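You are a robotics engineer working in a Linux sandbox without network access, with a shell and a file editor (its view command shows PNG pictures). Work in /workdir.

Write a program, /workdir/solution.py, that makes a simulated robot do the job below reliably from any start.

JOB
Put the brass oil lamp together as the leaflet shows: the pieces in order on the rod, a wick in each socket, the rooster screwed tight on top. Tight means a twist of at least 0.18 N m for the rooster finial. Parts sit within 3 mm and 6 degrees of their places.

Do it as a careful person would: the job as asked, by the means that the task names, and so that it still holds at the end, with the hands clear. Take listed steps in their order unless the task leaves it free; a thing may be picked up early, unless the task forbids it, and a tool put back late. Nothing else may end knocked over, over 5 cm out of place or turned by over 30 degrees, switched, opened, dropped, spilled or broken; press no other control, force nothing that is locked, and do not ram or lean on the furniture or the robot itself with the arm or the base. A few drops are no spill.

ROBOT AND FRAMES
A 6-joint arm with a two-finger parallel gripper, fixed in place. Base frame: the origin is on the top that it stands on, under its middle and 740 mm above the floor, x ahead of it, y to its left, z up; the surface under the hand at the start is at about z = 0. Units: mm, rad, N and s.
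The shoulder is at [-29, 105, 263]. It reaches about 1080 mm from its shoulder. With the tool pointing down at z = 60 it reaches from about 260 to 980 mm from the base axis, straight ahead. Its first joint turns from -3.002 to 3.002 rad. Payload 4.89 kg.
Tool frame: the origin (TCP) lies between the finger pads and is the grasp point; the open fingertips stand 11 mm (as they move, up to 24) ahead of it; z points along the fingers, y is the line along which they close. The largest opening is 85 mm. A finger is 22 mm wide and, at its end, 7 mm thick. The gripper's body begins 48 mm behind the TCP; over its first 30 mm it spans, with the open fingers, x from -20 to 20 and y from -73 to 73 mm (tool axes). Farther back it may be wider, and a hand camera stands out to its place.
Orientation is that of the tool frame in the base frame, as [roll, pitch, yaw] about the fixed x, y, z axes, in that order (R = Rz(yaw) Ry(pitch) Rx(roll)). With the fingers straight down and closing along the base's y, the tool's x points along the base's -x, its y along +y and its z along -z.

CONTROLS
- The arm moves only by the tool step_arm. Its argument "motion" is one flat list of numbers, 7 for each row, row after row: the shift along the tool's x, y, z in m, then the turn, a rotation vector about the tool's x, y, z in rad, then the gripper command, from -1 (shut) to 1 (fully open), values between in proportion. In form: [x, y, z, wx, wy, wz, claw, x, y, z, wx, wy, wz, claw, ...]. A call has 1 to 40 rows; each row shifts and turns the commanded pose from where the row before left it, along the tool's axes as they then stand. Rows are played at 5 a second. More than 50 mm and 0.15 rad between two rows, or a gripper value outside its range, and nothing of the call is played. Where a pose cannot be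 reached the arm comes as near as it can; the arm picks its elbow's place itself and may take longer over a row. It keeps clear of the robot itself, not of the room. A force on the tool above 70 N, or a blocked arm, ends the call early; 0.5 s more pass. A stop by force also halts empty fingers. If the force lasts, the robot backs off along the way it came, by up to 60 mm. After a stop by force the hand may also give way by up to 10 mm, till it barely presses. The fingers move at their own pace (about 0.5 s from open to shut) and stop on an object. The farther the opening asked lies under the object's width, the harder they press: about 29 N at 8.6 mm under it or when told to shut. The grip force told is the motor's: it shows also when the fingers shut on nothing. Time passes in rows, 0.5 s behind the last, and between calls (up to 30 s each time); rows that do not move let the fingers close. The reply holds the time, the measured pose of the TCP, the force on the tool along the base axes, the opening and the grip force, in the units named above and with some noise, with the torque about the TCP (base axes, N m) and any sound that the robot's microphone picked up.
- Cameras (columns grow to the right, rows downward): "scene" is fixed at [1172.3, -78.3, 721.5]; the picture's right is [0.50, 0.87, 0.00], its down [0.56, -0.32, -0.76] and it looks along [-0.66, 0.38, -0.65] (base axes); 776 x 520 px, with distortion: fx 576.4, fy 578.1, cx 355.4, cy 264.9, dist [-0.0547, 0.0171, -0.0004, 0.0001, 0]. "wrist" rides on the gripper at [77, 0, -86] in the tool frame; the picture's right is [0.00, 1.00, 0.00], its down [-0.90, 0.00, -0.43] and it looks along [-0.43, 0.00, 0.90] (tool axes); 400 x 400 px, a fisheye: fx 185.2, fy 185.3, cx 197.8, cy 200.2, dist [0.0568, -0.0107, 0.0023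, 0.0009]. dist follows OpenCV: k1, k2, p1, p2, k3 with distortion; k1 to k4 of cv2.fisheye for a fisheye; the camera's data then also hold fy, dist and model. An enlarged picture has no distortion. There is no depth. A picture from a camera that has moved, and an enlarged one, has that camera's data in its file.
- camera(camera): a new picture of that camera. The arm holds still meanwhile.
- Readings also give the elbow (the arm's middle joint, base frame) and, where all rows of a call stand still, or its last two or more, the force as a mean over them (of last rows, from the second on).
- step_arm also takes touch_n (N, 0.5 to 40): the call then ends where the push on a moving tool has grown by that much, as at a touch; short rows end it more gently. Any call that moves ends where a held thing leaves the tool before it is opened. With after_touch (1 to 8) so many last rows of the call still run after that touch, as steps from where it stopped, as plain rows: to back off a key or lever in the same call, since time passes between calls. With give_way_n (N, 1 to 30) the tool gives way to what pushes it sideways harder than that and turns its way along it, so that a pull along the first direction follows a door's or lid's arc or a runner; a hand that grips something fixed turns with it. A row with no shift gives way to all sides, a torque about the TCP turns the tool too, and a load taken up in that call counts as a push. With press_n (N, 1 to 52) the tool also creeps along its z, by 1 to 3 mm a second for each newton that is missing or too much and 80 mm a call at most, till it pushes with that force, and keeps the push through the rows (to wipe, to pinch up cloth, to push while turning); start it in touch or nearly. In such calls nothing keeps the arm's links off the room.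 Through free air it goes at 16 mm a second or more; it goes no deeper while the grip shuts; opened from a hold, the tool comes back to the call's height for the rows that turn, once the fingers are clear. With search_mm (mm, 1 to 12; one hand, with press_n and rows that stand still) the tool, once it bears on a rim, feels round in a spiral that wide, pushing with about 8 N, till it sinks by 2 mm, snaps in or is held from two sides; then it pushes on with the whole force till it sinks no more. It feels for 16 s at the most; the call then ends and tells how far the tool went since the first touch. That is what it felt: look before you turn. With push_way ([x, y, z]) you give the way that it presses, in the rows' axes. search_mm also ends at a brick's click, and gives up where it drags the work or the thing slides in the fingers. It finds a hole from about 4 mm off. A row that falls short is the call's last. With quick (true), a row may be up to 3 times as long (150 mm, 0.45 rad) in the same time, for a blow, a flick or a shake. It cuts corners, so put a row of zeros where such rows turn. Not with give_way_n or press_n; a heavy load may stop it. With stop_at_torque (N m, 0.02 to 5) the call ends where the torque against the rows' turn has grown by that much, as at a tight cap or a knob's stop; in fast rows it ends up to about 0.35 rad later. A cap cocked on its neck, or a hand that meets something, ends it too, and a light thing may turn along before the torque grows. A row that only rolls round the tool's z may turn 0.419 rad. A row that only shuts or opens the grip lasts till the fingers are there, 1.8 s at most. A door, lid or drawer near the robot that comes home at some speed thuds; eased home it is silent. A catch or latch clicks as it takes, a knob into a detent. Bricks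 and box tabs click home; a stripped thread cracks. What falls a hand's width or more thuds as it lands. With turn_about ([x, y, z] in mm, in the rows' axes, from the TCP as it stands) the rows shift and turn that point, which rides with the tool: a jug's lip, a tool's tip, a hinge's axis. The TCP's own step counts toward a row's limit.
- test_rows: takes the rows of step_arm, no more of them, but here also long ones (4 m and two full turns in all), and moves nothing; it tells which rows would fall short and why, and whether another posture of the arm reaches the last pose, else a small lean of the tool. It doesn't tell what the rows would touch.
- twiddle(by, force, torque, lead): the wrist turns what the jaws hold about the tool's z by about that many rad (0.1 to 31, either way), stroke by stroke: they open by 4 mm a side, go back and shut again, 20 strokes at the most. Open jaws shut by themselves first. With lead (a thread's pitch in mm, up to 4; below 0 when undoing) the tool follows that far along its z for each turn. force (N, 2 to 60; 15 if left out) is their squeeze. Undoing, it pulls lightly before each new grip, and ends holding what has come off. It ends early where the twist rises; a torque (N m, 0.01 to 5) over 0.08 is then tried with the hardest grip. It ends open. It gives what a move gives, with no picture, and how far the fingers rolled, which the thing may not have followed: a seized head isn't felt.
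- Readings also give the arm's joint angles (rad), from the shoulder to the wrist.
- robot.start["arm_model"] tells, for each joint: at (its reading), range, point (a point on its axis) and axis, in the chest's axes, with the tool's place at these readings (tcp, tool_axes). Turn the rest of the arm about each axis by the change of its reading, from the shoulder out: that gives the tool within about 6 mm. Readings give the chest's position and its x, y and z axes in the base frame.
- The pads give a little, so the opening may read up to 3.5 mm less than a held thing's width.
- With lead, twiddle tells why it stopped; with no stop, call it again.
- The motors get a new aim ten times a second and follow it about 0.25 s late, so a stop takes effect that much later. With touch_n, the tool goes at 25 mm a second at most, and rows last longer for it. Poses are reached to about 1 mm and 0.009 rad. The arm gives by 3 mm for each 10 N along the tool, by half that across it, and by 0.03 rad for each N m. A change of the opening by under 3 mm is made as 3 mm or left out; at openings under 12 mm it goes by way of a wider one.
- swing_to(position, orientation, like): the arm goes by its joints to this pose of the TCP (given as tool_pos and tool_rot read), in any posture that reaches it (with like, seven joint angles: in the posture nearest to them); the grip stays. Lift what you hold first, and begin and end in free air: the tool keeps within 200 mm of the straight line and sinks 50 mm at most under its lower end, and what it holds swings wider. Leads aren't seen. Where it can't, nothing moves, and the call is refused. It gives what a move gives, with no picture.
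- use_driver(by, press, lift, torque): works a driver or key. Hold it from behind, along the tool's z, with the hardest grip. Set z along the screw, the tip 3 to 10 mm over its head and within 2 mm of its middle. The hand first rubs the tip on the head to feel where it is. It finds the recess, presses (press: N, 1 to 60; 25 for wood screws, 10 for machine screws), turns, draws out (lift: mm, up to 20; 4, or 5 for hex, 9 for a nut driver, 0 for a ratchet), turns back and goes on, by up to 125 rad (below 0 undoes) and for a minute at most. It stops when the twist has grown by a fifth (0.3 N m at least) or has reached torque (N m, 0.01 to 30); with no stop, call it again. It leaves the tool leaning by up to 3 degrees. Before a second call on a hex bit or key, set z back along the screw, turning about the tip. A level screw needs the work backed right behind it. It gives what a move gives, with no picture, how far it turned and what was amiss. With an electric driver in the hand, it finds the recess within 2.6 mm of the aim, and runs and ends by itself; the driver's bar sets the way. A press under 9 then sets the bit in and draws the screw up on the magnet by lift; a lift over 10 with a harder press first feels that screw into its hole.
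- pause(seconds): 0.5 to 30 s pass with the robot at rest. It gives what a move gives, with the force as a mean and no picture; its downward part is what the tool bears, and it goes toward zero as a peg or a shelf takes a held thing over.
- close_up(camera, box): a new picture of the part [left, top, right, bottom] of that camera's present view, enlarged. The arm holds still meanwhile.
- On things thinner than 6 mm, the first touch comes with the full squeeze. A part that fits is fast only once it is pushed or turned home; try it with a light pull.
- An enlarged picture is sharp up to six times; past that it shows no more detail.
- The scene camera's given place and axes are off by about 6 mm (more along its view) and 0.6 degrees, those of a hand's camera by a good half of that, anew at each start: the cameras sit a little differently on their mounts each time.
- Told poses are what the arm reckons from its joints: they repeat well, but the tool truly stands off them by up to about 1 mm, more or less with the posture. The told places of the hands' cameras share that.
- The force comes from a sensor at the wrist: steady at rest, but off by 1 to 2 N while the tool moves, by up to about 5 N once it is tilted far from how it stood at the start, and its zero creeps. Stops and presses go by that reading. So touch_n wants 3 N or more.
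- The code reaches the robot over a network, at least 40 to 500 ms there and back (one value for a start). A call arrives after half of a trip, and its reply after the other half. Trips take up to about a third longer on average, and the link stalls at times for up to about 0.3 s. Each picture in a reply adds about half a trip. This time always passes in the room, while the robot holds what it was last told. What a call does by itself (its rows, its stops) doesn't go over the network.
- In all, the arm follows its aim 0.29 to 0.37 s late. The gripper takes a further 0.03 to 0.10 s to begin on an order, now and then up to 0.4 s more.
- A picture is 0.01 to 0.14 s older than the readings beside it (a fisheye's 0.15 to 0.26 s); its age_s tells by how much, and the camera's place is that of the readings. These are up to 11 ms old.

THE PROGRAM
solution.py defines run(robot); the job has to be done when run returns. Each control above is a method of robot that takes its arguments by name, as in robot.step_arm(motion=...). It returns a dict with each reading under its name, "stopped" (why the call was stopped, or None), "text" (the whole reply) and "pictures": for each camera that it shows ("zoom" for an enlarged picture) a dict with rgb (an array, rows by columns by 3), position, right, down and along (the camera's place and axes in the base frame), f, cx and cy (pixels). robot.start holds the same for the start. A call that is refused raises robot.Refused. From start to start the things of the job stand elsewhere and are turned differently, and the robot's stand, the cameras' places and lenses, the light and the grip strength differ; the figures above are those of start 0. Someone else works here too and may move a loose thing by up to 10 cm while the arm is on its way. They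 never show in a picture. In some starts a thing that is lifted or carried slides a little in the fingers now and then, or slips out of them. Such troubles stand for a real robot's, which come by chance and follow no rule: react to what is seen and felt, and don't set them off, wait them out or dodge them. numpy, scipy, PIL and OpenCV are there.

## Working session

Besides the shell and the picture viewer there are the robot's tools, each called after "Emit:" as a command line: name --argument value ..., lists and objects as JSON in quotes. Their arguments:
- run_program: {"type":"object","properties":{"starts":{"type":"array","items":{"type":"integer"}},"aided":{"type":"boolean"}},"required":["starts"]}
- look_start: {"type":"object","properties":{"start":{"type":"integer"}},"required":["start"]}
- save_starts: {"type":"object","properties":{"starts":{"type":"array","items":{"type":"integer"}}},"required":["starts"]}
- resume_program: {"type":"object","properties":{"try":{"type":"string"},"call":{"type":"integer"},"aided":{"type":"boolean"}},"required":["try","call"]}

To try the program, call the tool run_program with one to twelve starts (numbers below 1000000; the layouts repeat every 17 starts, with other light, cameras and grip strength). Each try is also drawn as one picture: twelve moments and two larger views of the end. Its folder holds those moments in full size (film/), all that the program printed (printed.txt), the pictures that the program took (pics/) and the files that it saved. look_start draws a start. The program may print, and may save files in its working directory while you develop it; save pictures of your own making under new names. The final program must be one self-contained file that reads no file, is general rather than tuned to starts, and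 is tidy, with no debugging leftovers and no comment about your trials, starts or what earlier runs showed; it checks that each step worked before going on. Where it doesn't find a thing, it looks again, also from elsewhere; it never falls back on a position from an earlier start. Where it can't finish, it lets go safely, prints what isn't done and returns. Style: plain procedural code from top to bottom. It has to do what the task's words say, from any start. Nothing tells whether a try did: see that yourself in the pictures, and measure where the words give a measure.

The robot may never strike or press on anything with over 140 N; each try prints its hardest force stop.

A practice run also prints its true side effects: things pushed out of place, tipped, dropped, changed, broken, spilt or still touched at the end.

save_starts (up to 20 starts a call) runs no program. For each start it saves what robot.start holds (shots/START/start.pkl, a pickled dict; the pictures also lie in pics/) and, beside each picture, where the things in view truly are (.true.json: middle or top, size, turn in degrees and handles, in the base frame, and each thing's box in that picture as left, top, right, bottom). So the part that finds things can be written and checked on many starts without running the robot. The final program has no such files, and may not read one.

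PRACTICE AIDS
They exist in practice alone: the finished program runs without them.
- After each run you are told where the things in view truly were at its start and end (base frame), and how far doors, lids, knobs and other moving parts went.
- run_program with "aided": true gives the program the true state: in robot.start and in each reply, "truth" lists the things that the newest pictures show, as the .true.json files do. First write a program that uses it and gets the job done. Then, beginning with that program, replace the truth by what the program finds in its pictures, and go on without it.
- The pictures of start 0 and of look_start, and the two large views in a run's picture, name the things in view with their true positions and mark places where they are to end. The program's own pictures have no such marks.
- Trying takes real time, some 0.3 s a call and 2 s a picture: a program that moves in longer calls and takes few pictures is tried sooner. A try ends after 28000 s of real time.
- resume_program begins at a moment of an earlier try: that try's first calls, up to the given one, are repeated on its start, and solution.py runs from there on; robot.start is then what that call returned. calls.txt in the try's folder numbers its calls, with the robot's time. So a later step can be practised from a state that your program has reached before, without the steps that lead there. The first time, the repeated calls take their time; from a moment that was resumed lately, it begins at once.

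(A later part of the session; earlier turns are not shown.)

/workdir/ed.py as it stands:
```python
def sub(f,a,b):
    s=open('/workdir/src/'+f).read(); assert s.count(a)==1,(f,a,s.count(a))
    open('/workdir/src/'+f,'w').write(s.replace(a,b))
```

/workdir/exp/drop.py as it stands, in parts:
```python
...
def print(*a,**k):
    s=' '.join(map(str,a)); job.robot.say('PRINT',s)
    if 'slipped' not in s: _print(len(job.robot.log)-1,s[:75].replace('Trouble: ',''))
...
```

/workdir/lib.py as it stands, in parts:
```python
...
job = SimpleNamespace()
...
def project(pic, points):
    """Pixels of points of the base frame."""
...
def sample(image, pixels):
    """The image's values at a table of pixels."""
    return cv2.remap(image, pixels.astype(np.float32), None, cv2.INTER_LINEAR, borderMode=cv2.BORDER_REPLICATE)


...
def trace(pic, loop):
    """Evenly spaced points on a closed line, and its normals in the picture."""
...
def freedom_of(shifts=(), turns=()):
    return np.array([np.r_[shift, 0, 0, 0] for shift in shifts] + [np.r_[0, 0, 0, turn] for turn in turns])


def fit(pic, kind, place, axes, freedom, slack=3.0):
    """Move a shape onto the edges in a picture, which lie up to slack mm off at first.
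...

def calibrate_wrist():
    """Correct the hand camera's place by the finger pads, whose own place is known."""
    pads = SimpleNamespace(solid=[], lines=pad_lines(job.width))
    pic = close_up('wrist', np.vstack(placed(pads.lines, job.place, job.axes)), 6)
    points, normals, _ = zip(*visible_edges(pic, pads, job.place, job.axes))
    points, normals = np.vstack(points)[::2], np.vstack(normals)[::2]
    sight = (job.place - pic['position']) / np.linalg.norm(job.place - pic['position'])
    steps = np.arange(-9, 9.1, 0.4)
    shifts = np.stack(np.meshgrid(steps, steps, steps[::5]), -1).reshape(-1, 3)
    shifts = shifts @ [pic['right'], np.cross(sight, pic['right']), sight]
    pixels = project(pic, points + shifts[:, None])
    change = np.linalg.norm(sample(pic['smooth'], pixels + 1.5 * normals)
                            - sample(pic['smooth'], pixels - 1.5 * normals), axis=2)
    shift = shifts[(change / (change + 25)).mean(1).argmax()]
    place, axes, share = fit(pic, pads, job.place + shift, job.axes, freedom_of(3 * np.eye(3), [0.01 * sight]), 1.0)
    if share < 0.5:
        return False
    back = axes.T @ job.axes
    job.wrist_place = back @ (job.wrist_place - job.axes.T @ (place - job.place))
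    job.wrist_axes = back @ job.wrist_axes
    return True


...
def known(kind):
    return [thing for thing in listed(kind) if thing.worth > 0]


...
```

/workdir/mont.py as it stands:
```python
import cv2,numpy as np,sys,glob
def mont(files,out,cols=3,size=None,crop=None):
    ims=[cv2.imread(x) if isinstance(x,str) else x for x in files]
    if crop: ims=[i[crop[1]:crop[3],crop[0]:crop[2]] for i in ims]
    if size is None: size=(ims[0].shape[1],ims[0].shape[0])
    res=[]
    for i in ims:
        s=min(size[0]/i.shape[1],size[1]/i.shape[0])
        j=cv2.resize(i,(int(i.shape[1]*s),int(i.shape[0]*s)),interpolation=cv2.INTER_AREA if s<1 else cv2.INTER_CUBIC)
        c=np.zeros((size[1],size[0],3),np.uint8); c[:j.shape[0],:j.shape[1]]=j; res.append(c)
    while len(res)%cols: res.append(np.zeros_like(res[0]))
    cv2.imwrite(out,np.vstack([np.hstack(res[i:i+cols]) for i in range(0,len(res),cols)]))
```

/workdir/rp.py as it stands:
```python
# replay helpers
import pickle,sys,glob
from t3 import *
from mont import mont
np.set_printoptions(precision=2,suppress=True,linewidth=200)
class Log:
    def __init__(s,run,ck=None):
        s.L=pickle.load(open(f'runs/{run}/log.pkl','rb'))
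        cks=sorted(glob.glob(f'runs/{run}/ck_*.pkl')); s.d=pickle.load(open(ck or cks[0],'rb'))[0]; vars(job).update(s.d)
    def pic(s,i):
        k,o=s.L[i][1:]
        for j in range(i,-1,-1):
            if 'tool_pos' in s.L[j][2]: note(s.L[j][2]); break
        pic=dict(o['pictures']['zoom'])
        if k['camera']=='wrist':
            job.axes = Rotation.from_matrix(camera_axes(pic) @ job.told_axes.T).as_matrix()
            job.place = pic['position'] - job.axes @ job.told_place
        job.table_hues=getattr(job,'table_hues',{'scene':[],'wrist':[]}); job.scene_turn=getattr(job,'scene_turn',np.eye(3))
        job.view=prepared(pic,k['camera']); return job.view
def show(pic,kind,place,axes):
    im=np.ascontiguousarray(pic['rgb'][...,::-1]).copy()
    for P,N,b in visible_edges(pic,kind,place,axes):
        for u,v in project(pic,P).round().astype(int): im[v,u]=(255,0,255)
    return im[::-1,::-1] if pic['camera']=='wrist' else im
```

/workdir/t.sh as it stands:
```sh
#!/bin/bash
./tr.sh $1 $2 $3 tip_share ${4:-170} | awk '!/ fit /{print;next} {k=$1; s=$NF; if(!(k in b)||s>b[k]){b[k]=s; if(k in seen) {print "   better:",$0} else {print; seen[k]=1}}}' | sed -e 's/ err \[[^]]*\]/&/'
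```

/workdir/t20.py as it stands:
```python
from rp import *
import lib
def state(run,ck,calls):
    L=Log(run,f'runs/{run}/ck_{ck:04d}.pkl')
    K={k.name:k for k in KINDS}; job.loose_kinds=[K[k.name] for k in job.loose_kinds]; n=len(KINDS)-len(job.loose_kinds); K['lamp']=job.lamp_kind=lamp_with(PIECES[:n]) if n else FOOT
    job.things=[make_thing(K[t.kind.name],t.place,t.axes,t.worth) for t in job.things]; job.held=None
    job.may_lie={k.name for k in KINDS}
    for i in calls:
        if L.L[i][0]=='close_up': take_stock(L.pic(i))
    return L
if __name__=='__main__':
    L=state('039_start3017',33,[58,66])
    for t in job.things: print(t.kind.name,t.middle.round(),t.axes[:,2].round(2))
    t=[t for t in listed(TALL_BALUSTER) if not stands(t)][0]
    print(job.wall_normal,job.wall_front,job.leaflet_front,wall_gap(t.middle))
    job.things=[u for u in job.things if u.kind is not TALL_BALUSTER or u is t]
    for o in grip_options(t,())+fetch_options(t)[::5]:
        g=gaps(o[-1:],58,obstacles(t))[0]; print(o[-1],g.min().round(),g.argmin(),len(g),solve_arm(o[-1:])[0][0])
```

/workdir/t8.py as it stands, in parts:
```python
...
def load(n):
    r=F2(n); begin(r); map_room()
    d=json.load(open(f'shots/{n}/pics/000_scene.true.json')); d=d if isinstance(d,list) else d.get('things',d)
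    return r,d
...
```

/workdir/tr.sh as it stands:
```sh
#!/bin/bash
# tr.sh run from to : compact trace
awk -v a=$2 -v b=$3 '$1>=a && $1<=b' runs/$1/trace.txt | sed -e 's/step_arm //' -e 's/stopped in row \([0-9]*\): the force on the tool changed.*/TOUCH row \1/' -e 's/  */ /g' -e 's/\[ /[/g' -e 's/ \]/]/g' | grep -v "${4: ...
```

```bash
cd /workdir && R=043_start3024; ./t.sh $R 241 292 | grep -v "rec " | cut -c1-165 | head -90; python3 - <<'E'
import pickle,numpy as np
L=pickle.load(open('runs/043_start3024/log.pkl','rb'))
seen=[]
for i,(n,k,o) in enumerate(L[:300]):
    for t in o.get('truth',[]) or []:
        if t['name']=='lamp wick' and t['centre'][2]>100 and i>190:
            key=(*t['centre'],t['tilt'])
            if all(np.abs(np.array(key)-s).max()>0.5 for s in seen): seen.append(np.array(key)); print(i,key)
E
```

```text
241 settle<go_down_to t 422.5 n 3 [366.2 -709.5 38.4] err [-0.5 1.7 -0.7] F [-0.9 1.3 -0.] T [-0.12 -0.08 0.07] w 27.6 
242 fit check_place<grasp wick [368.01 -709.1 -0.03] d [1.92 0.44 -0.03] turn [0. 0. 0.] share 0.39
   better: 242 fit check_place<grasp wick [364.65 -709.28 0.06] d [1.55 0.25 0.06] turn [0. 0. 0.] share 0.43
243 grasp<pick_up t 424.2 n 3 [365. -709.2 38.5] err [-0.6 1.8 -0.5] F [-0.7 1.3 0.3] T [-0.13 -0.09 0.08] w 27.6 
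244 grip<grasp t 425.6 n 2 [365.1 -709.1 38.5] err [-0.5 1.9 -0.5] F [-0.7 1.3 0.4] T [-0.16 -0.1 0.08] w 12.0 
245 grasp<pick_up t 427.4 n 5 [364.7 -709.8 60.] err [-0.9 1.2 -1.] F [-0.8 1.4 -0.8] T [-0.12 -0.01 0.03] w 12.0 
246 fit check_held<grasp wick [364.59 -709.68 21.34] d [0.23 -0.22 -0.26] turn [0. 0. 0.] share 0.35
   better: 246 fit check_held<grasp wick [364.71 -709.68 20.02] d [0.35 -0.22 -1.57] turn [0.3 -4.6 -0.] share 0.42
   better: 246 fit check_held<grasp wick [364.51 -709.76 18.58] d [0.15 -0.31 -3.01] turn [-0.5 0.5 0.9] share 0.7
247 travel<bring_wick t 435.0 n 31 [283.8 -426.3 262.4] err [0.3 0.9 0.1] F [1.2 0.1 -0.2] T [-0.03 0.13 -0.04] w 12.0 
248 fit check_held<bring_wick wick [284.26 -425.6 220.26] d [0. 0.04 -0.03] turn [0. 0. 0.] share 0.55
249 bring_wick<set_wick t 436.8 n 4 [284.4 -425.3 212.5] err [0.9 1.9 0.2] F [0.6 -0.2 0.1] T [-0.04 0.06 -0.02] w 12.0 
250 fit check_place<locate_dish large dish [311.22 -458.52 100.92] d [0.06 1.31 -0.08] turn [0. 0. -0.1] share 0.37
   better: 250 fit check_place<locate_dish large dish [311.42 -456.88 100.93] d [-2.24 -1.38 -0.07] turn [0. 0. 0.1] share 0.41
251 settle<feel_into_socket t 440.1 n 4 [284.5 -422.9 173.1] err [0.9 1.6 0.5] F [0.6 0.1 0.] T [0. 0.1 -0.01] w 12.0 
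252 settle<feel_into_socket t 441.6 n 3 [283.6 -424.7 164.6] err [1. 1.5 0.2] F [0.8 0.6 0.4] T [-0.1 0.11 -0.05] w 12.0 
253 settle<feel_into_socket t 442.9 n 3 [282.7 -423.8 160.8] err [0.2 2.3 0.2] F [1. 0.1 0.4] T [-0.02 0.18 -0.06] w 12.0 
254 settle<feel_into_socket t 444.3 n 3 [283.3 -425.4 158.8] err [0.4 1.4 0.4] F [0.7 0.3 0.] T [-0.06 0.09 -0.01] w 12.0 
255 feel_into_socket<bring_wick t 446.6 n 11 [283.8 -425.5 150.] err [0.6 0.5 7.8] F [1.2 0.6 0.3] T [-0.19 0.08 -0.07] w 12.0 TOUCH row 8
256 feel_into_socket<bring_wick t 448.1 n 4 [282.5 -423.2 159.5] err [0.8 1.1 0.3] F [1. 0.6 -0.4] T [-0.11 0.18 -0.08] w 12.0 
257 feel_into_socket<bring_wick t 450.2 n 11 [282.6 -423.8 151.] err [0.9 0.5 8.8] F [0.6 -0.1 1.1] T [-0.04 0.07 -0.02] w 12.0 TOUCH row 8
258 feel_into_socket<bring_wick t 451.9 n 4 [285.8 -426.2 159.4] err [1.2 1.5 0.2] F [0.5 0.4 -0.1] T [-0.04 0.07 -0.05] w 12.0 
259 feel_into_socket<bring_wick t 454.8 n 11 [285.6 -426.2 143.3] err [1. 1.5 1.1] F [0.7 0.6 2.1] T [-0.07 0.12 -0.01] w 12.0 
260 grip<let_go t 456.2 n 2 [285.2 -426.9 142.3] err [0.6 0.8 0.1] F [0.7 0.2 0.8] T [-0.03 0.13 -0.01] w 23.6 
261 let_go<bring_wick t 458.2 n 6 [275.7 -414.6 184.5] err [0.8 1.4 -0.] F [0.4 0.2 -0.4] T [-0.06 0.08 -0.06] w 23.6 
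262 CHECKPOINT set_wick 3
263 travel<inspect t 466.1 n 33 [105. -693.3 159.4] err [1.3 0.4 1.1] F [-0.9 0.4 -0.3] T [-0.07 -0.09 0.02] w 27.6 
265 travel<go_down_to t 468.1 n 3 [105.4 -694.8 159.7] err [1. 0.2 1.4] F [-1.3 0.6 0.5] T [-0.11 -0.2 0.02] w 27.6 
266 go_down_to<grasp t 472.7 n 5 [105.5 -695.1 74.8] err [1.1 -0.1 1.5] F [-0.9 0.9 -0.1] T [-0.12 -0.11 0.04] w 27.6 
267 settle<go_down_to t 474.6 n 3 [105.4 -694.7 55.5] err [1. 0.3 1.2] F [-1. 1. 0.2] T [-0.16 -0.13 0.09] w 27.6 
268 settle<go_down_to t 476.2 n 3 [104.5 -694.6 45.8] err [1.1 0.5 1.6] F [-1.2 1. 0.2] T [-0.17 -0.17 0.06] w 27.6 
269 settle<go_down_to t 477.6 n 3 [104. -695.5 40.7] err [0.7 -0.2 1.6] F [-1. 1.1 0.] T [-0.14 -0.08 0.06] w 27.6 
270 settle<go_down_to t 478.9 n 3 [104.5 -694.5 38.] err [0.8 0.1 1.3] F [-1. 0.9 -0.3] T [-0.14 -0.07 0.05] w 27.6 
271 fit check_place<grasp wick [106.09 -695.53 -0.01] d [1.87 -0.66 -0.01] turn [0. 0. 0.] share 0.4
   better: 271 fit check_place<grasp wick [103.24 -693.78 0.03] d [0.52 -1.51 0.03] turn [0. 0. 0.] share 0.44
272 grasp<pick_up t 480.6 n 3 [103.8 -694. 38.9] err [1.2 -0.1 1.9] F [-1.4 0.7 -0.1] T [-0.1 -0.16 0.] w 27.6 
273 grip<grasp t 482.0 n 2 [103.8 -694. 38.9] err [1.2 -0.1 1.9] F [-1.3 0.7 -0.1] T [-0.13 -0.15 0.02] w 12.0 
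274 grasp<pick_up t 483.7 n 5 [103.8 -693.9 60.6] err [1.2 -0. 1.6] F [-1.3 1.4 -0.6] T [-0.16 -0.14 0.04] w 12.0 
275 fit check_held<grasp wick [103.17 -693.71 21.6] d [-0.02 -0.17 -0.07] turn [0. 0. 0.] share 0.31
   better: 275 fit check_held<grasp wick [100.84 -692.62 17.85] d [-2.35 0.91 -3.82] turn [-1.4 -3.3 2.4] share 0.45
   better: 275 fit check_held<grasp wick [101.48 -692.9 16.14] d [-1.71 0.64 -5.53] turn [-1.9 -5.2 1.1] share 0.58
   better: 275 fit check_held<grasp wick [100.97 -692.66 15.65] d [-2.22 0.88 -2.02] turn [-1.8 -4.3 2.1] share 0.67
276 travel<bring_wick t 492.7 n 39 [271.5 -473. 263.4] err [1.6 0.8 1.1] F [0.1 -0.3 0.] T [0.08 0.04 0.05] w 12.0 
277 fit check_held<bring_wick wick [277.55 -469.88 218.45] d [-0.11 -0.06 -0.16] turn [0. 0. 0.] share 0.55
   better: 277 fit check_held<bring_wick wick [275.25 -470.94 220.93] d [-2.4 -1.12 2.33] turn [2.3 -3.8 1.7] share 0.7
278 bring_wick<set_wick t 494.5 n 4 [271.5 -473.1 213.1] err [1.6 0.7 0.8] F [0.4 -0.4 -0.3] T [-0.12 0.12 0.03] w 12.0 
279 fit check_place<locate_dish large dish [311.26 -459.55 100.92] d [-0.17 -2.67 -0.08] turn [0. 0. -2.3] share 0.37
280 settle<feel_into_socket t 497.6 n 4 [266.1 -475.7 176.8] err [0.9 1.1 1.1] F [0.2 0.1 -0.2] T [-0.15 0.05 -0.01] w 12.0 
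281 settle<feel_into_socket t 499.2 n 3 [265.6 -477.1 168.2] err [1.2 0.7 1.4] F [0.2 -0.3 0.1] T [-0.05 0.05 0.01] w 12.0 
282 settle<feel_into_socket t 500.6 n 3 [265.7 -476.9 163.6] err [1.6 0.4 1.2] F [0.4 -0.2 0.2] T [-0.04 0.07 0.04] w 12.0 
283 settle<feel_into_socket t 502.0 n 3 [264.6 -476.6 161.4] err [0.9 0.4 0.9] F [0.3 -0.3 0.2] T [-0.05 0.09 0.05] w 12.0 
284 feel_into_socket<bring_wick t 504.1 n 10 [265.4 -477.2 151.7] err [1.2 0.2 7.] F [0.6 -0.3 1.6] T [-0.1 0.09 0.] w 12.0 TOUCH row 8
285 grip<let_go t 505.5 n 2 [265.4 -477.2 151.8] err [1.4 0. 0.1] F [0.5 -0.2 0.4] T [-0.1 0.1 0.] w 23.6 
286 let_go<bring_wick t 507.5 n 6 [248. -484.2 192.6] err [1.6 0.3 0.1] F [0.7 0.1 -0.2] T [-0.13 0.13 0.] w 23.6 
288 travel<face t 509.8 n 7 [256.1 -495.3 217.6] err [1.1 1.2 0.2] F [-0.2 0.2 -0.3] T [-0.05 0.02 -0.01] w 85.2 
289 fit check_place<locate_dish large dish [311.45 -460.95 100.77] d [0.19 -1.4 -0.23] turn [0. 0. 0.6] share 0.44
290 PRINT Trouble: the wick is not seen in its socket.
291 recover<attempt t 514.0 n 9 [255.7 -495.8 277.8] err [0.7 0.7 0.4] F [-0.1 0.3 -0.5] T [-0.04 0. 0.] w 85.2 
292 travel<face t 515.6 n 4 [256.5 -497.9 217.9] err [0.9 0.6 0.5] F [-0. -0.1 -0.2] T [-0.1 0.03 0.01] w 85.2 
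197 (354.0, -472.0, 242.0, 0)
199 (354.0, -472.0, 192.0, 0)
201 (353.0, -470.0, 152.0, 0)
202 (353.0, -469.0, 144.0, 0)
203 (354.0, -470.0, 141.0, 0)
204 (354.0, -470.0, 138.0, 0)
205 (353.0, -469.0, 123.0, 0)
222 (335.0, -420.0, 242.0, 1)
224 (335.0, -420.0, 192.0, 1)
226 (334.0, -421.0, 153.0, 1)
227 (335.0, -422.0, 145.0, 1)
228 (334.0, -422.0, 140.0, 1)
229 (334.0, -421.0, 139.0, 1)
230 (334.0, -422.0, 123.0, 1)
231 (334.0, -422.0, 123.0, 0)
247 (283.0, -425.0, 242.0, 1)
249 (284.0, -424.0, 192.0, 1)
251 (284.0, -422.0, 153.0, 1)
252 (283.0, -423.0, 144.0, 1)
253 (282.0, -423.0, 140.0, 1)
254 (283.0, -424.0, 138.0, 1)
255 (353.0, -470.0, 123.0, 0)
255 (335.0, -422.0, 123.0, 0)
255 (283.0, -425.0, 130.0, 0)
256 (282.0, -422.0, 139.0, 1)
257 (353.0, -470.0, 125.0, 2)
257 (335.0, -423.0, 123.0, 2)
257 (282.0, -422.0, 131.0, 1)
258 (335.0, -423.0, 123.0, 0)
258 (285.0, -425.0, 139.0, 0)
259 (353.0, -471.0, 123.0, 1)
259 (336.0, -423.0, 123.0, 1)
259 (285.0, -425.0, 123.0, 0)
260 (353.0, -471.0, 123.0, 0)
260 (336.0, -424.0, 123.0, 0)
276 (272.0, -472.0, 243.0, 5)
278 (272.0, -473.0, 192.0, 5)
280 (267.0, -475.0, 156.0, 5)
281 (266.0, -477.0, 147.0, 5)
282 (266.0, -476.0, 143.0, 5)
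283 (266.0, -476.0, 141.0, 5)
284 (266.0, -477.0, 131.0, 5)
284 (353.0, -471.0, 125.0, 2)
284 (335.0, -423.0, 125.0, 2)
284 (284.0, -426.0, 123.0, 2)
285 (286.0, -468.0, 116.0, 125)
285 (336.0, -423.0, 123.0, 0)
```

```bash
cd /workdir && cat > t25.py <<'E'
from t20 import *
import sys
run,ck=sys.argv[1],int(sys.argv[2])
L=state(run,ck,[])
ims=[]
for i in map(int,sys.argv[3:]):
    p=L.pic(i); ims+= [p['rgb'][::-1,::-1,::-1]]
ims+=[cv2.imread(sorted(glob.glob(f'runs/{run}/fit_{int(i):04d}_*'))[0]) for i in sys.argv[3:]]
mont([np.ascontiguousarray(i) for i in ims],'v/a.png',len(sys.argv[3:]),(400,400))
E
python3 t25.py 043_start3024 262 271 275 277 279; grep " fit calibrate" runs/043_start3024/trace.txt
```

```text
16   fit calibrate_wrist<look_round pads [438.46 -72.56 389.98] d [ 0.03  0.24 -1.19] turn [ 0.2 -0.  -0.2] share 0.76
```

View /workdir/v/a.png

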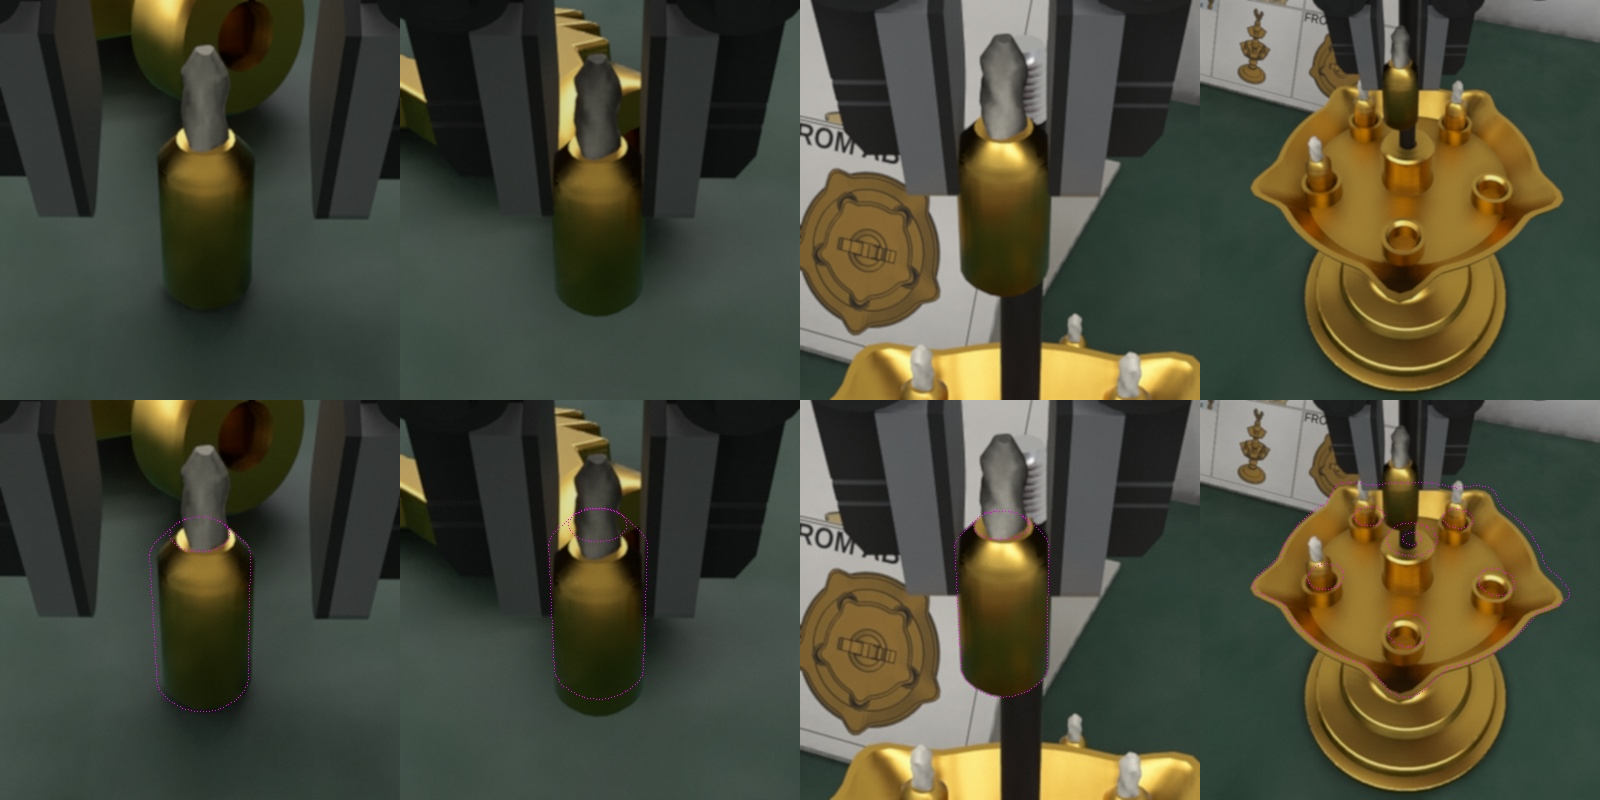

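```bash
cd /workdir && cat > t26.py <<'E'
import glob,pickle,numpy as np,re
from scipy.spatial.transform import Rotation
np.set_printoptions(precision=2,suppress=True,linewidth=200)
for run in sorted(glob.glob('runs/04[3]_*')+glob.glob('runs/039_*')+glob.glob('runs/03[1-3]_*')):
    cks=sorted(glob.glob(run+'/ck_*.pkl'))
    if len(cks)<3: continue
    d=pickle.load(open(cks[1],'rb'))[0]; T=open(run+'/trace.txt').read().split('\n')
    sh=[float(l.split()[-1]) for l in T if 'fit calibrate' in l]
    best={}
    for l in T:
        if 'fit check_place<locate_dish' in l: k=l.split()[0]; best[k]=max(best.get(k,0),float(l.split()[-1]))
    w=pickle.load(open(run+'/log.pkl','rb'))[0][2]['pictures']['wrist'] if 0 else d['wrist']
    print(run[5:],sh,'dpos',d['wrist_place']-d['told_place'],'dturn',Rotation.from_matrix(d['wrist_axes']@d['told_axes'].T).as_rotvec()*57.3,'dish',np.round(np.median(list(best.values()) or [0]),2),'f',round(w['f'],1))
E
python3 t26.py; python3 - <<'E'
from mont import *
mont(sorted(glob.glob('runs/043_start3024/fit_0016*'))+sorted(glob.glob('runs/043_start3022/fit_001*_1.jpg'))[:1],'v/a.png',2,(800,800))
E
```

```text
031_start1003 [0.99] dpos [ 9.15  1.49 -6.43] dturn [ 0.2   0.   -0.23] dish 0.64 f 185.2
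031_start1004 [0.97] dpos [-0.09 -0.75 -4.33] dturn [-0.06 -0.    0.06] dish 0.66 f 185.2
031_start1011 [0.99] dpos [ 0.78  3.11 -3.15] dturn [-0.01 -0.    0.01] dish 0.67 f 185.2
031_start1014 [0.98] dpos [-4.55 -1.29 -5.33] dturn [ 0.14 -0.   -0.15] dish 0.67 f 185.2
031_start1015 [0.97] dpos [ 2.09 -1.82 -5.54] dturn [ 0.08  0.   -0.09] dish 0.55 f 185.2
031_start1017 [0.96] dpos [ 2.6  -1.09 -5.84] dturn [-0.06 -0.    0.06] dish 0.62 f 185.2
031_start1023 [0.99] dpos [4.62 1.23 2.51] dturn [ 0.01 -0.   -0.01] dish 0.7 f 185.2
031_start1027 [0.98] dpos [ 4.29 -1.95 -0.87] dturn [ 0.07 -0.   -0.08] dish 0.68 f 185.2
031_start1033 [0.97] dpos [-0.58  2.8   1.33] dturn [ 0.16 -0.   -0.17] dish 0.67 f 185.2
031_start1041 [0.97] dpos [-1.83 -0.21  3.63] dturn [ 0.22  0.   -0.24] dish 0.73 f 185.2
032_start1002 [0.98] dpos [ 2.35  0.49 -8.73] dturn [-0.1  -0.    0.11] dish 0.6 f 185.2
032_start1005 [0.98] dpos [-0.04 -0.92 -3.47] dturn [ 0.09  0.   -0.1 ] dish 0.68 f 185.2
032_start1008 [0.97] dpos [ 1.5   1.9  -6.22] dturn [-0.21 -0.    0.24] dish 0.59 f 185.2
032_start1009 [0.98] dpos [-0.07  1.53 -2.44] dturn [ 0.15 -0.   -0.16] dish 0.66 f 185.2
032_start1012 [0.98] dpos [ 3.38 -0.54 -4.88] dturn [ 0.05  0.   -0.05] dish 0.67 f 185.2
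032_start1018 [0.94] dpos [-2.04 -1.52  0.27] dturn [ 0.07 -0.   -0.08] dish 0.67 f 185.2
032_start1021 [0.96] dpos [ 1.58  3.65 -5.33] dturn [-0.13  0.    0.14] dish 0.69 f 185.2
032_start1030 [0.97] dpos [ 2.43 -0.9   0.56] dturn [-0.03  0.    0.03] dish 0.68 f 185.2
032_start1031 [0.97] dpos [-3.66 -2.1  -1.18] dturn [-0.01 -0.    0.01] dish 0.65 f 185.2
032_start1033 [0.97] dpos [-0.57  2.79  1.33] dturn [ 0.16 -0.   -0.18] dish 0.7 f 185.2
033_start1022 [0.99] dpos [ 5.45 -0.5  -5.29] dturn [ 0.04  0.   -0.05] dish 0.55 f 185.2
033_start1025 [0.95] dpos [1.67 1.96 2.42] dturn [-0.06  0.    0.06] dish 0.62 f 185.2
033_start1026 [0.98] dpos [-0.3   2.38  2.86] dturn [-0.07  0.    0.08] dish 0.68 f 185.2
033_start1028 [0.95] dpos [ 1.17 -2.15  0.66] dturn [ 0.28 -0.   -0.31] dish 0.63 f 185.2
033_start1029 [0.96] dpos [-0.17  0.24 -1.  ] dturn [-0.25  0.    0.28] dish 0.62 f 185.2
033_start1031 [0.97] dpos [-3.66 -2.1  -1.17] dturn [-0.01 -0.    0.01] dish 0.62 f 185.2
033_start1034 [0.98] dpos [ 2.63  1.19 -5.28] dturn [-0.1   0.    0.11] dish 0.67 f 185.2
033_start1035 [0.98] dpos [ 3.48  7.8  -6.47] dturn [-0.01  0.    0.02] dish 0.68 f 185.2
033_start1036 [0.98] dpos [0.8  1.21 1.14] dturn [-0.14 -0.    0.16] dish 0.64 f 185.2
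033_start1037 [0.97] dpos [ 0.72 -0.3  -0.17] dturn [ 0.12  0.   -0.13] dish 0.72 f 185.2
033_start1040 [0.97] dpos [-3.88 -0.53  4.26] dturn [-0.04  0.    0.04] dish 0.67 f 185.2
033_start1044 [0.96] dpos [-2.69  2.55 -6.57] dturn [-0.03 -0.    0.04] dish 0.69 f 185.2
039_start3009 [0.97] dpos [-1.13 -1.21  0.32] dturn [-0.04 -0.    0.05] dish 0.62 f 185.2
039_start3010 [0.97] dpos [ 0.89 -2.01 -2.49] dturn [ 0.02  0.   -0.02] dish 0.66 f 185.2
039_start3011 [0.96] dpos [ 3.31 -0.48 -1.26] dturn [ 0.14  0.   -0.16] dish 0.63 f 185.2
039_start3012 [0.97] dpos [2.29 1.81 3.61] dturn [-0.13  0.    0.14] dish 0.65 f 185.2
039_start3013 [0.99] dpos [-5.03 -1.47  0.35] dturn [-0.03  0.    0.04] dish 0.69 f 185.2
039_start3014 [0.98] dpos [ 4.4   0.66 -5.33] dturn [ 0.04 -0.   -0.05] dish 0.69 f 185.2
039_start3015 [0.95] dpos [2.45 1.13 5.11] dturn [ 0.11 -0.   -0.13] dish 0.63 f 185.2
039_start3016 [0.97] dpos [2.1  0.25 4.25] dturn [ 0.14  0.   -0.16] dish 0.67 f 185.2
039_start3018 [0.97] dpos [ 0.58 -1.14  6.1 ] dturn [-0.03 -0.    0.03] dish 0.61 f 185.2
039_start3019 [0.94] dpos [-0.77 -1.43  7.06] dturn [-0.  0.  0.] dish 0.0 f 185.2
039_start3020 [0.98] dpos [ 2.16 -0.37 -5.42] dturn [ 0.16 -0.   -0.18] dish 0.68 f 185.2
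043_start3021 [0.95] dpos [-0.53  3.49  0.44] dturn [-0.01 -0.    0.01] dish 0.65 f 185.2
043_start3022 [0.98] dpos [ 1.43  0.98 -6.69] dturn [-0.12 -0.    0.14] dish 0.61 f 185.2
043_start3023 [0.97] dpos [-0.01  0.38 -3.02] dturn [-0.07 -0.    0.08] dish 0.0 f 185.2
043_start3024 [0.76] dpos [ 5.56 -2.02 -8.28] dturn [ 0.16  0.   -0.17] dish 0.41 f 185.2
043_start3025 [0.97] dpos [ 7.06 -2.57 -1.29] dturn [ 0.05 -0.   -0.06] dish 0.63 f 185.2
043_start3026 [0.98] dpos [ 3.33 -1.36  1.  ] dturn [ 0.24 -0.   -0.26] dish 0.7 f 185.2
043_start3027 [0.97] dpos [ 0.23 -0.03 -7.62] dturn [-0.02  0.    0.03] dish 0.69 f 185.2
043_start3028 [0.98] dpos [ 6.43 -1.85 -3.29] dturn [-0.11 -0.    0.12] dish 0.68 f 185.2
043_start3029 [0.99] dpos [ 2.19  4.99 -2.06] dturn [-0.19  0.    0.21] dish 0.7 f 185.2
043_start3030 [0.98] dpos [-4.59  2.6  -1.68] dturn [ 0.09 -0.   -0.1 ] dish 0.67 f 185.2
043_start3031 [0.98] dpos [ 4.43 -0.72 -2.34] dturn [ 0.01 -0.   -0.01] dish 0.68 f 185.2
043_start3032 [0.97] dpos [ 1.35  0.77 -2.38] dturn [-0.12  0.    0.13] dish 0.64 f 185.2
```

View /workdir/v/a.png

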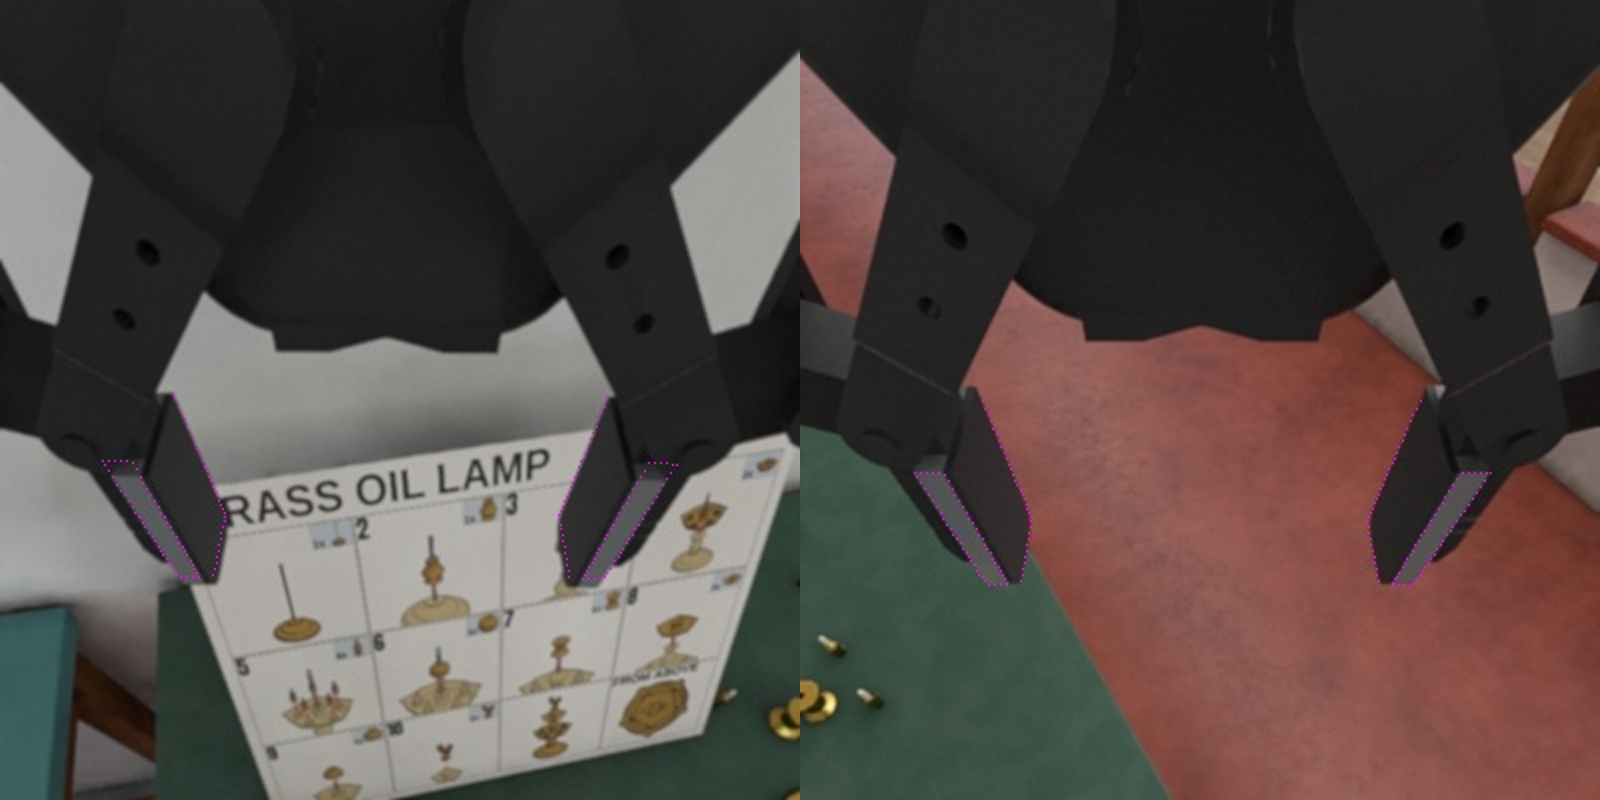

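```bash
cd /workdir && python3 - <<'E'
from ed import sub
sub('g_look.py','''    steps = np.arange(-9, 9.1, 0.4)
    shifts = np.stack(np.meshgrid(steps, steps, steps[::5]), -1).reshape(-1, 3)
    shifts = shifts @ [pic['right'], np.cross(sight, pic['right']), sight]
    pixels = project(pic, points + shifts[:, None])
    change = np.linalg.norm(sample(pic['smooth'], pixels + 1.5 * normals)
                            - sample(pic['smooth'], pixels - 1.5 * normals), axis=2)
    shift = shifts[(change / (change + 25)).mean(1).argmax()]
    place, axes, share = fit(pic, pads, job.place + shift, job.axes, freedom_of(3 * np.eye(3), [0.01 * sight]), 1.0)
    if share < 0.5:
        return False
''','''    steps = np.arange(-16, 16.1, 0.4)
    across = np.stack(np.meshgrid(steps, steps), -1).reshape(-1, 2) @ [pic['right'], np.cross(sight, pic['right'])]
    trials = []
    for depth in range(-28, 29, 2):
        pixels = project(pic, points + across[:, None] + depth * sight)
        change = np.linalg.norm(sample(pic['smooth'], pixels + 1.5 * normals)
                                - sample(pic['smooth'], pixels - 1.5 * normals), axis=2)
        clearness = (change / (change + 25)).mean(1)
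        trials.append((clearness.max(), across[clearness.argmax()] + depth * sight))
    freedom = freedom_of(3 * np.eye(3), [0.01 * sight])
    shifts = [shift for _, shift in sorted(trials, key=lambda trial: -trial[0])[:5]]
    place, axes, share = max((fit(pic, pads, job.place + shift, job.axes, freedom, 1.0) for shift in shifts),
                             key=lambda found: found[2])
    if share < needed:
        return False
''')
sub('g_look.py','''def calibrate_wrist():
    """Correct the hand camera's place by the finger pads, whose own place is known."""''','''def calibrate_wrist(needed):
    """Correct the hand camera's place by the finger pads, if the needed share of their edges can be made out."""''')
E
./build.sh; cat > t27.py <<'E'
from rp import *
import lib,sys,time
rng=np.random.default_rng(1)
_fit=lib.fit; SH=[]
def f(*a): r=_fit(*a); SH.append(r[2]); return r
lib.fit=f
for run in sorted(glob.glob('runs/043_*')+glob.glob('runs/039_*')+glob.glob('runs/03[1-3]_*'))[int(sys.argv[1])::2]:
    cks=sorted(glob.glob(run+'/ck_*.pkl')); i=[int(l.split()[0]) for l in open(run+'/trace.txt') if 'fit calibrate' in l][0]
    L=Log(run[5:],cks[1]); old=job.wrist_place.copy(); out=[]
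    lib.close_up=lambda *a:L.pic(i)
    for k in range(3):
        s=-job.told_place/np.linalg.norm(job.told_place)
        job.wrist_place=job.told_place.copy() if k==0 else old+rng.uniform(-7,7,3)+s*rng.choice([-14,14]); job.wrist_axes=job.told_axes; SH.clear(); t=time.time()
        ok=calibrate_wrist(0.0); out.append((round(np.linalg.norm(job.wrist_place-old),1),round(max(SH),2)))
        if k==0: d=job.wrist_place-job.told_place; old=job.wrist_place.copy()
    print(run[5:],[tuple(map(float,o)) for o in out],d,round(time.time()-t,1))
E
(python3 t27.py 0 > v/o0.txt 2>&1 &  python3 t27.py 1 > v/o1.txt 2>&1; wait); cat v/o0.txt v/o1.txt
```

```text
1880 solution.py
031_start1003 [(0.0, 0.99), (0.0, 0.99), (0.0, 0.99)] [ 9.15  1.49 -6.44] 4.1
031_start1011 [(0.0, 0.99), (0.0, 0.99), (0.0, 0.99)] [ 0.78  3.11 -3.15] 4.3
031_start1015 [(0.0, 0.97), (0.0, 0.97), (0.0, 0.97)] [ 2.09 -1.82 -5.54] 3.0
031_start1023 [(0.0, 0.99), (0.0, 0.99), (0.0, 0.99)] [4.62 1.23 2.5 ] 3.4
031_start1033 [(0.0, 0.97), (0.0, 0.97), (0.0, 0.97)] [-0.58  2.8   1.33] 3.1
032_start1002 [(0.0, 0.98), (0.0, 0.98), (0.0, 0.98)] [ 2.35  0.49 -8.74] 2.7
032_start1008 [(0.0, 0.97), (0.0, 0.97), (0.0, 0.97)] [ 1.51  1.9  -6.23] 3.3
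032_start1012 [(0.0, 0.98), (0.0, 0.98), (0.0, 0.98)] [ 3.39 -0.54 -4.89] 2.1
032_start1021 [(0.0, 0.96), (0.0, 0.96), (0.0, 0.96)] [ 1.58  3.65 -5.32] 2.3
032_start1031 [(0.0, 0.97), (0.0, 0.97), (0.0, 0.97)] [-3.67 -2.1  -1.17] 3.0
033_start1022 [(0.0, 0.99), (0.0, 0.99), (0.0, 0.99)] [ 5.45 -0.51 -5.32] 2.8
033_start1026 [(0.0, 0.98), (0.0, 0.98), (0.0, 0.98)] [-0.3   2.38  2.86] 3.4
033_start1029 [(0.0, 0.96), (0.1, 0.96), (0.0, 0.96)] [-0.17  0.24 -0.99] 2.9
033_start1034 [(0.0, 0.99), (0.0, 0.99), (0.0, 0.99)] [ 2.63  1.19 -5.29] 2.7
033_start1036 [(0.0, 0.98), (0.0, 0.98), (0.0, 0.98)] [0.8  1.22 1.15] 2.6
033_start1040 [(0.0, 0.97), (0.0, 0.97), (0.0, 0.97)] [-3.88 -0.53  4.26] 4.7
039_start3009 [(0.0, 0.97), (0.0, 0.97), (0.0, 0.97)] [-1.13 -1.21  0.33] 3.0
039_start3011 [(0.0, 0.96), (0.0, 0.96), (0.0, 0.96)] [ 3.31 -0.48 -1.27] 2.9
039_start3013 [(0.0, 0.99), (0.0, 0.99), (0.0, 0.99)] [-5.04 -1.47  0.36] 2.8
039_start3015 [(0.0, 0.96), (0.0, 0.96), (0.0, 0.96)] [2.45 1.13 5.09] 4.1
039_start3017 [(0.0, 0.96), (0.0, 0.96), (0.0, 0.97)] [-0.26 -0.8  -1.04] 2.6
039_start3019 [(0.0, 0.94), (0.0, 0.94), (0.0, 0.94)] [-0.77 -1.42  7.07] 4.2
043_start3021 [(0.0, 0.95), (0.0, 0.95), (0.0, 0.95)] [-0.53  3.49  0.43] 3.0
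043_start3023 [(0.0, 0.97), (0.0, 0.97), (0.0, 0.97)] [-0.01  0.38 -3.02] 4.0
043_start3025 [(0.0, 0.97), (0.0, 0.98), (0.0, 0.97)] [ 7.07 -2.57 -1.3 ] 2.2
043_start3027 [(0.0, 0.97), (0.0, 0.97), (0.0, 0.97)] [ 0.23 -0.03 -7.63] 2.8
043_start3029 [(0.0, 0.99), (0.1, 0.99), (0.0, 0.99)] [ 2.19  4.99 -2.06] 2.5
043_start3031 [(0.0, 0.98), (0.0, 0.98), (0.0, 0.98)] [ 4.44 -0.71 -2.33] 2.5
031_start1004 [(0.0, 0.97), (0.0, 0.97), (0.0, 0.97)] [-0.08 -0.75 -4.33] 4.2
031_start1014 [(0.0, 0.98), (0.1, 0.98), (0.0, 0.98)] [-4.55 -1.29 -5.33] 4.0
031_start1017 [(0.0, 0.96), (0.0, 0.96), (0.0, 0.96)] [ 2.6  -1.09 -5.84] 3.9
031_start1027 [(0.0, 0.98), (0.0, 0.98), (0.0, 0.98)] [ 4.29 -1.95 -0.88] 3.3
031_start1041 [(0.0, 0.97), (0.0, 0.97), (0.0, 0.97)] [-1.83 -0.21  3.63] 3.1
032_start1005 [(0.0, 0.98), (0.0, 0.98), (0.0, 0.98)] [-0.04 -0.92 -3.46] 2.5
032_start1009 [(0.0, 0.99), (0.0, 0.99), (0.0, 0.99)] [-0.07  1.53 -2.46] 3.7
032_start1018 [(0.0, 0.94), (0.0, 0.94), (0.0, 0.94)] [-2.04 -1.51  0.27] 2.3
032_start1030 [(0.0, 0.98), (0.0, 0.98), (0.0, 0.97)] [ 2.43 -0.9   0.55] 2.6
032_start1033 [(0.0, 0.97), (0.0, 0.97), (0.0, 0.97)] [-0.57  2.79  1.33] 2.9
033_start1025 [(0.0, 0.96), (0.0, 0.95), (0.0, 0.95)] [1.68 1.96 2.41] 2.7
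033_start1028 [(0.0, 0.95), (0.1, 0.95), (0.0, 0.96)] [ 1.17 -2.14  0.67] 3.7
033_start1031 [(0.0, 0.97), (0.0, 0.97), (0.0, 0.97)] [-3.67 -2.1  -1.17] 2.8
033_start1035 [(0.0, 0.98), (0.0, 0.98), (0.0, 0.98)] [ 3.48  7.8  -6.47] 2.6
033_start1037 [(0.0, 0.97), (0.0, 0.97), (0.0, 0.97)] [ 0.72 -0.3  -0.17] 2.4
033_start1044 [(0.0, 0.96), (0.0, 0.96), (0.0, 0.96)] [-2.69  2.55 -6.56] 5.4
039_start3010 [(0.0, 0.97), (0.0, 0.97), (0.0, 0.97)] [ 0.89 -2.01 -2.49] 4.3
039_start3012 [(0.0, 0.97), (0.0, 0.97), (0.0, 0.97)] [2.29 1.81 3.62] 3.3
039_start3014 [(0.0, 0.98), (0.0, 0.98), (0.0, 0.98)] [ 4.4   0.66 -5.32] 2.5
039_start3016 [(0.0, 0.97), (0.0, 0.97), (0.0, 0.97)] [2.09 0.24 4.27] 3.8
039_start3018 [(0.0, 0.97), (0.0, 0.97), (0.0, 0.97)] [ 0.58 -1.13  6.09] 2.4
039_start3020 [(0.0, 0.98), (0.0, 0.98), (0.0, 0.98)] [ 2.16 -0.37 -5.42] 4.2
043_start3022 [(0.0, 0.98), (0.0, 0.98), (0.0, 0.98)] [ 1.43  0.98 -6.7 ] 2.9
043_start3024 [(3.4, 0.94), (0.0, 0.94), (0.0, 0.95)] [  5.57  -2.06 -11.71] 5.2
043_start3026 [(0.0, 0.98), (0.0, 0.98), (0.0, 0.98)] [ 3.34 -1.36  1.  ] 2.2
043_start3028 [(0.0, 0.98), (0.0, 0.98), (0.0, 0.98)] [ 6.43 -1.85 -3.28] 3.1
043_start3030 [(0.0, 0.98), (0.0, 0.98), (0.0, 0.98)] [-4.59  2.6  -1.66] 2.4
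043_start3032 [(0.0, 0.98), (0.0, 0.98), (0.0, 0.98)] [ 1.35  0.78 -2.37] 2.5
```

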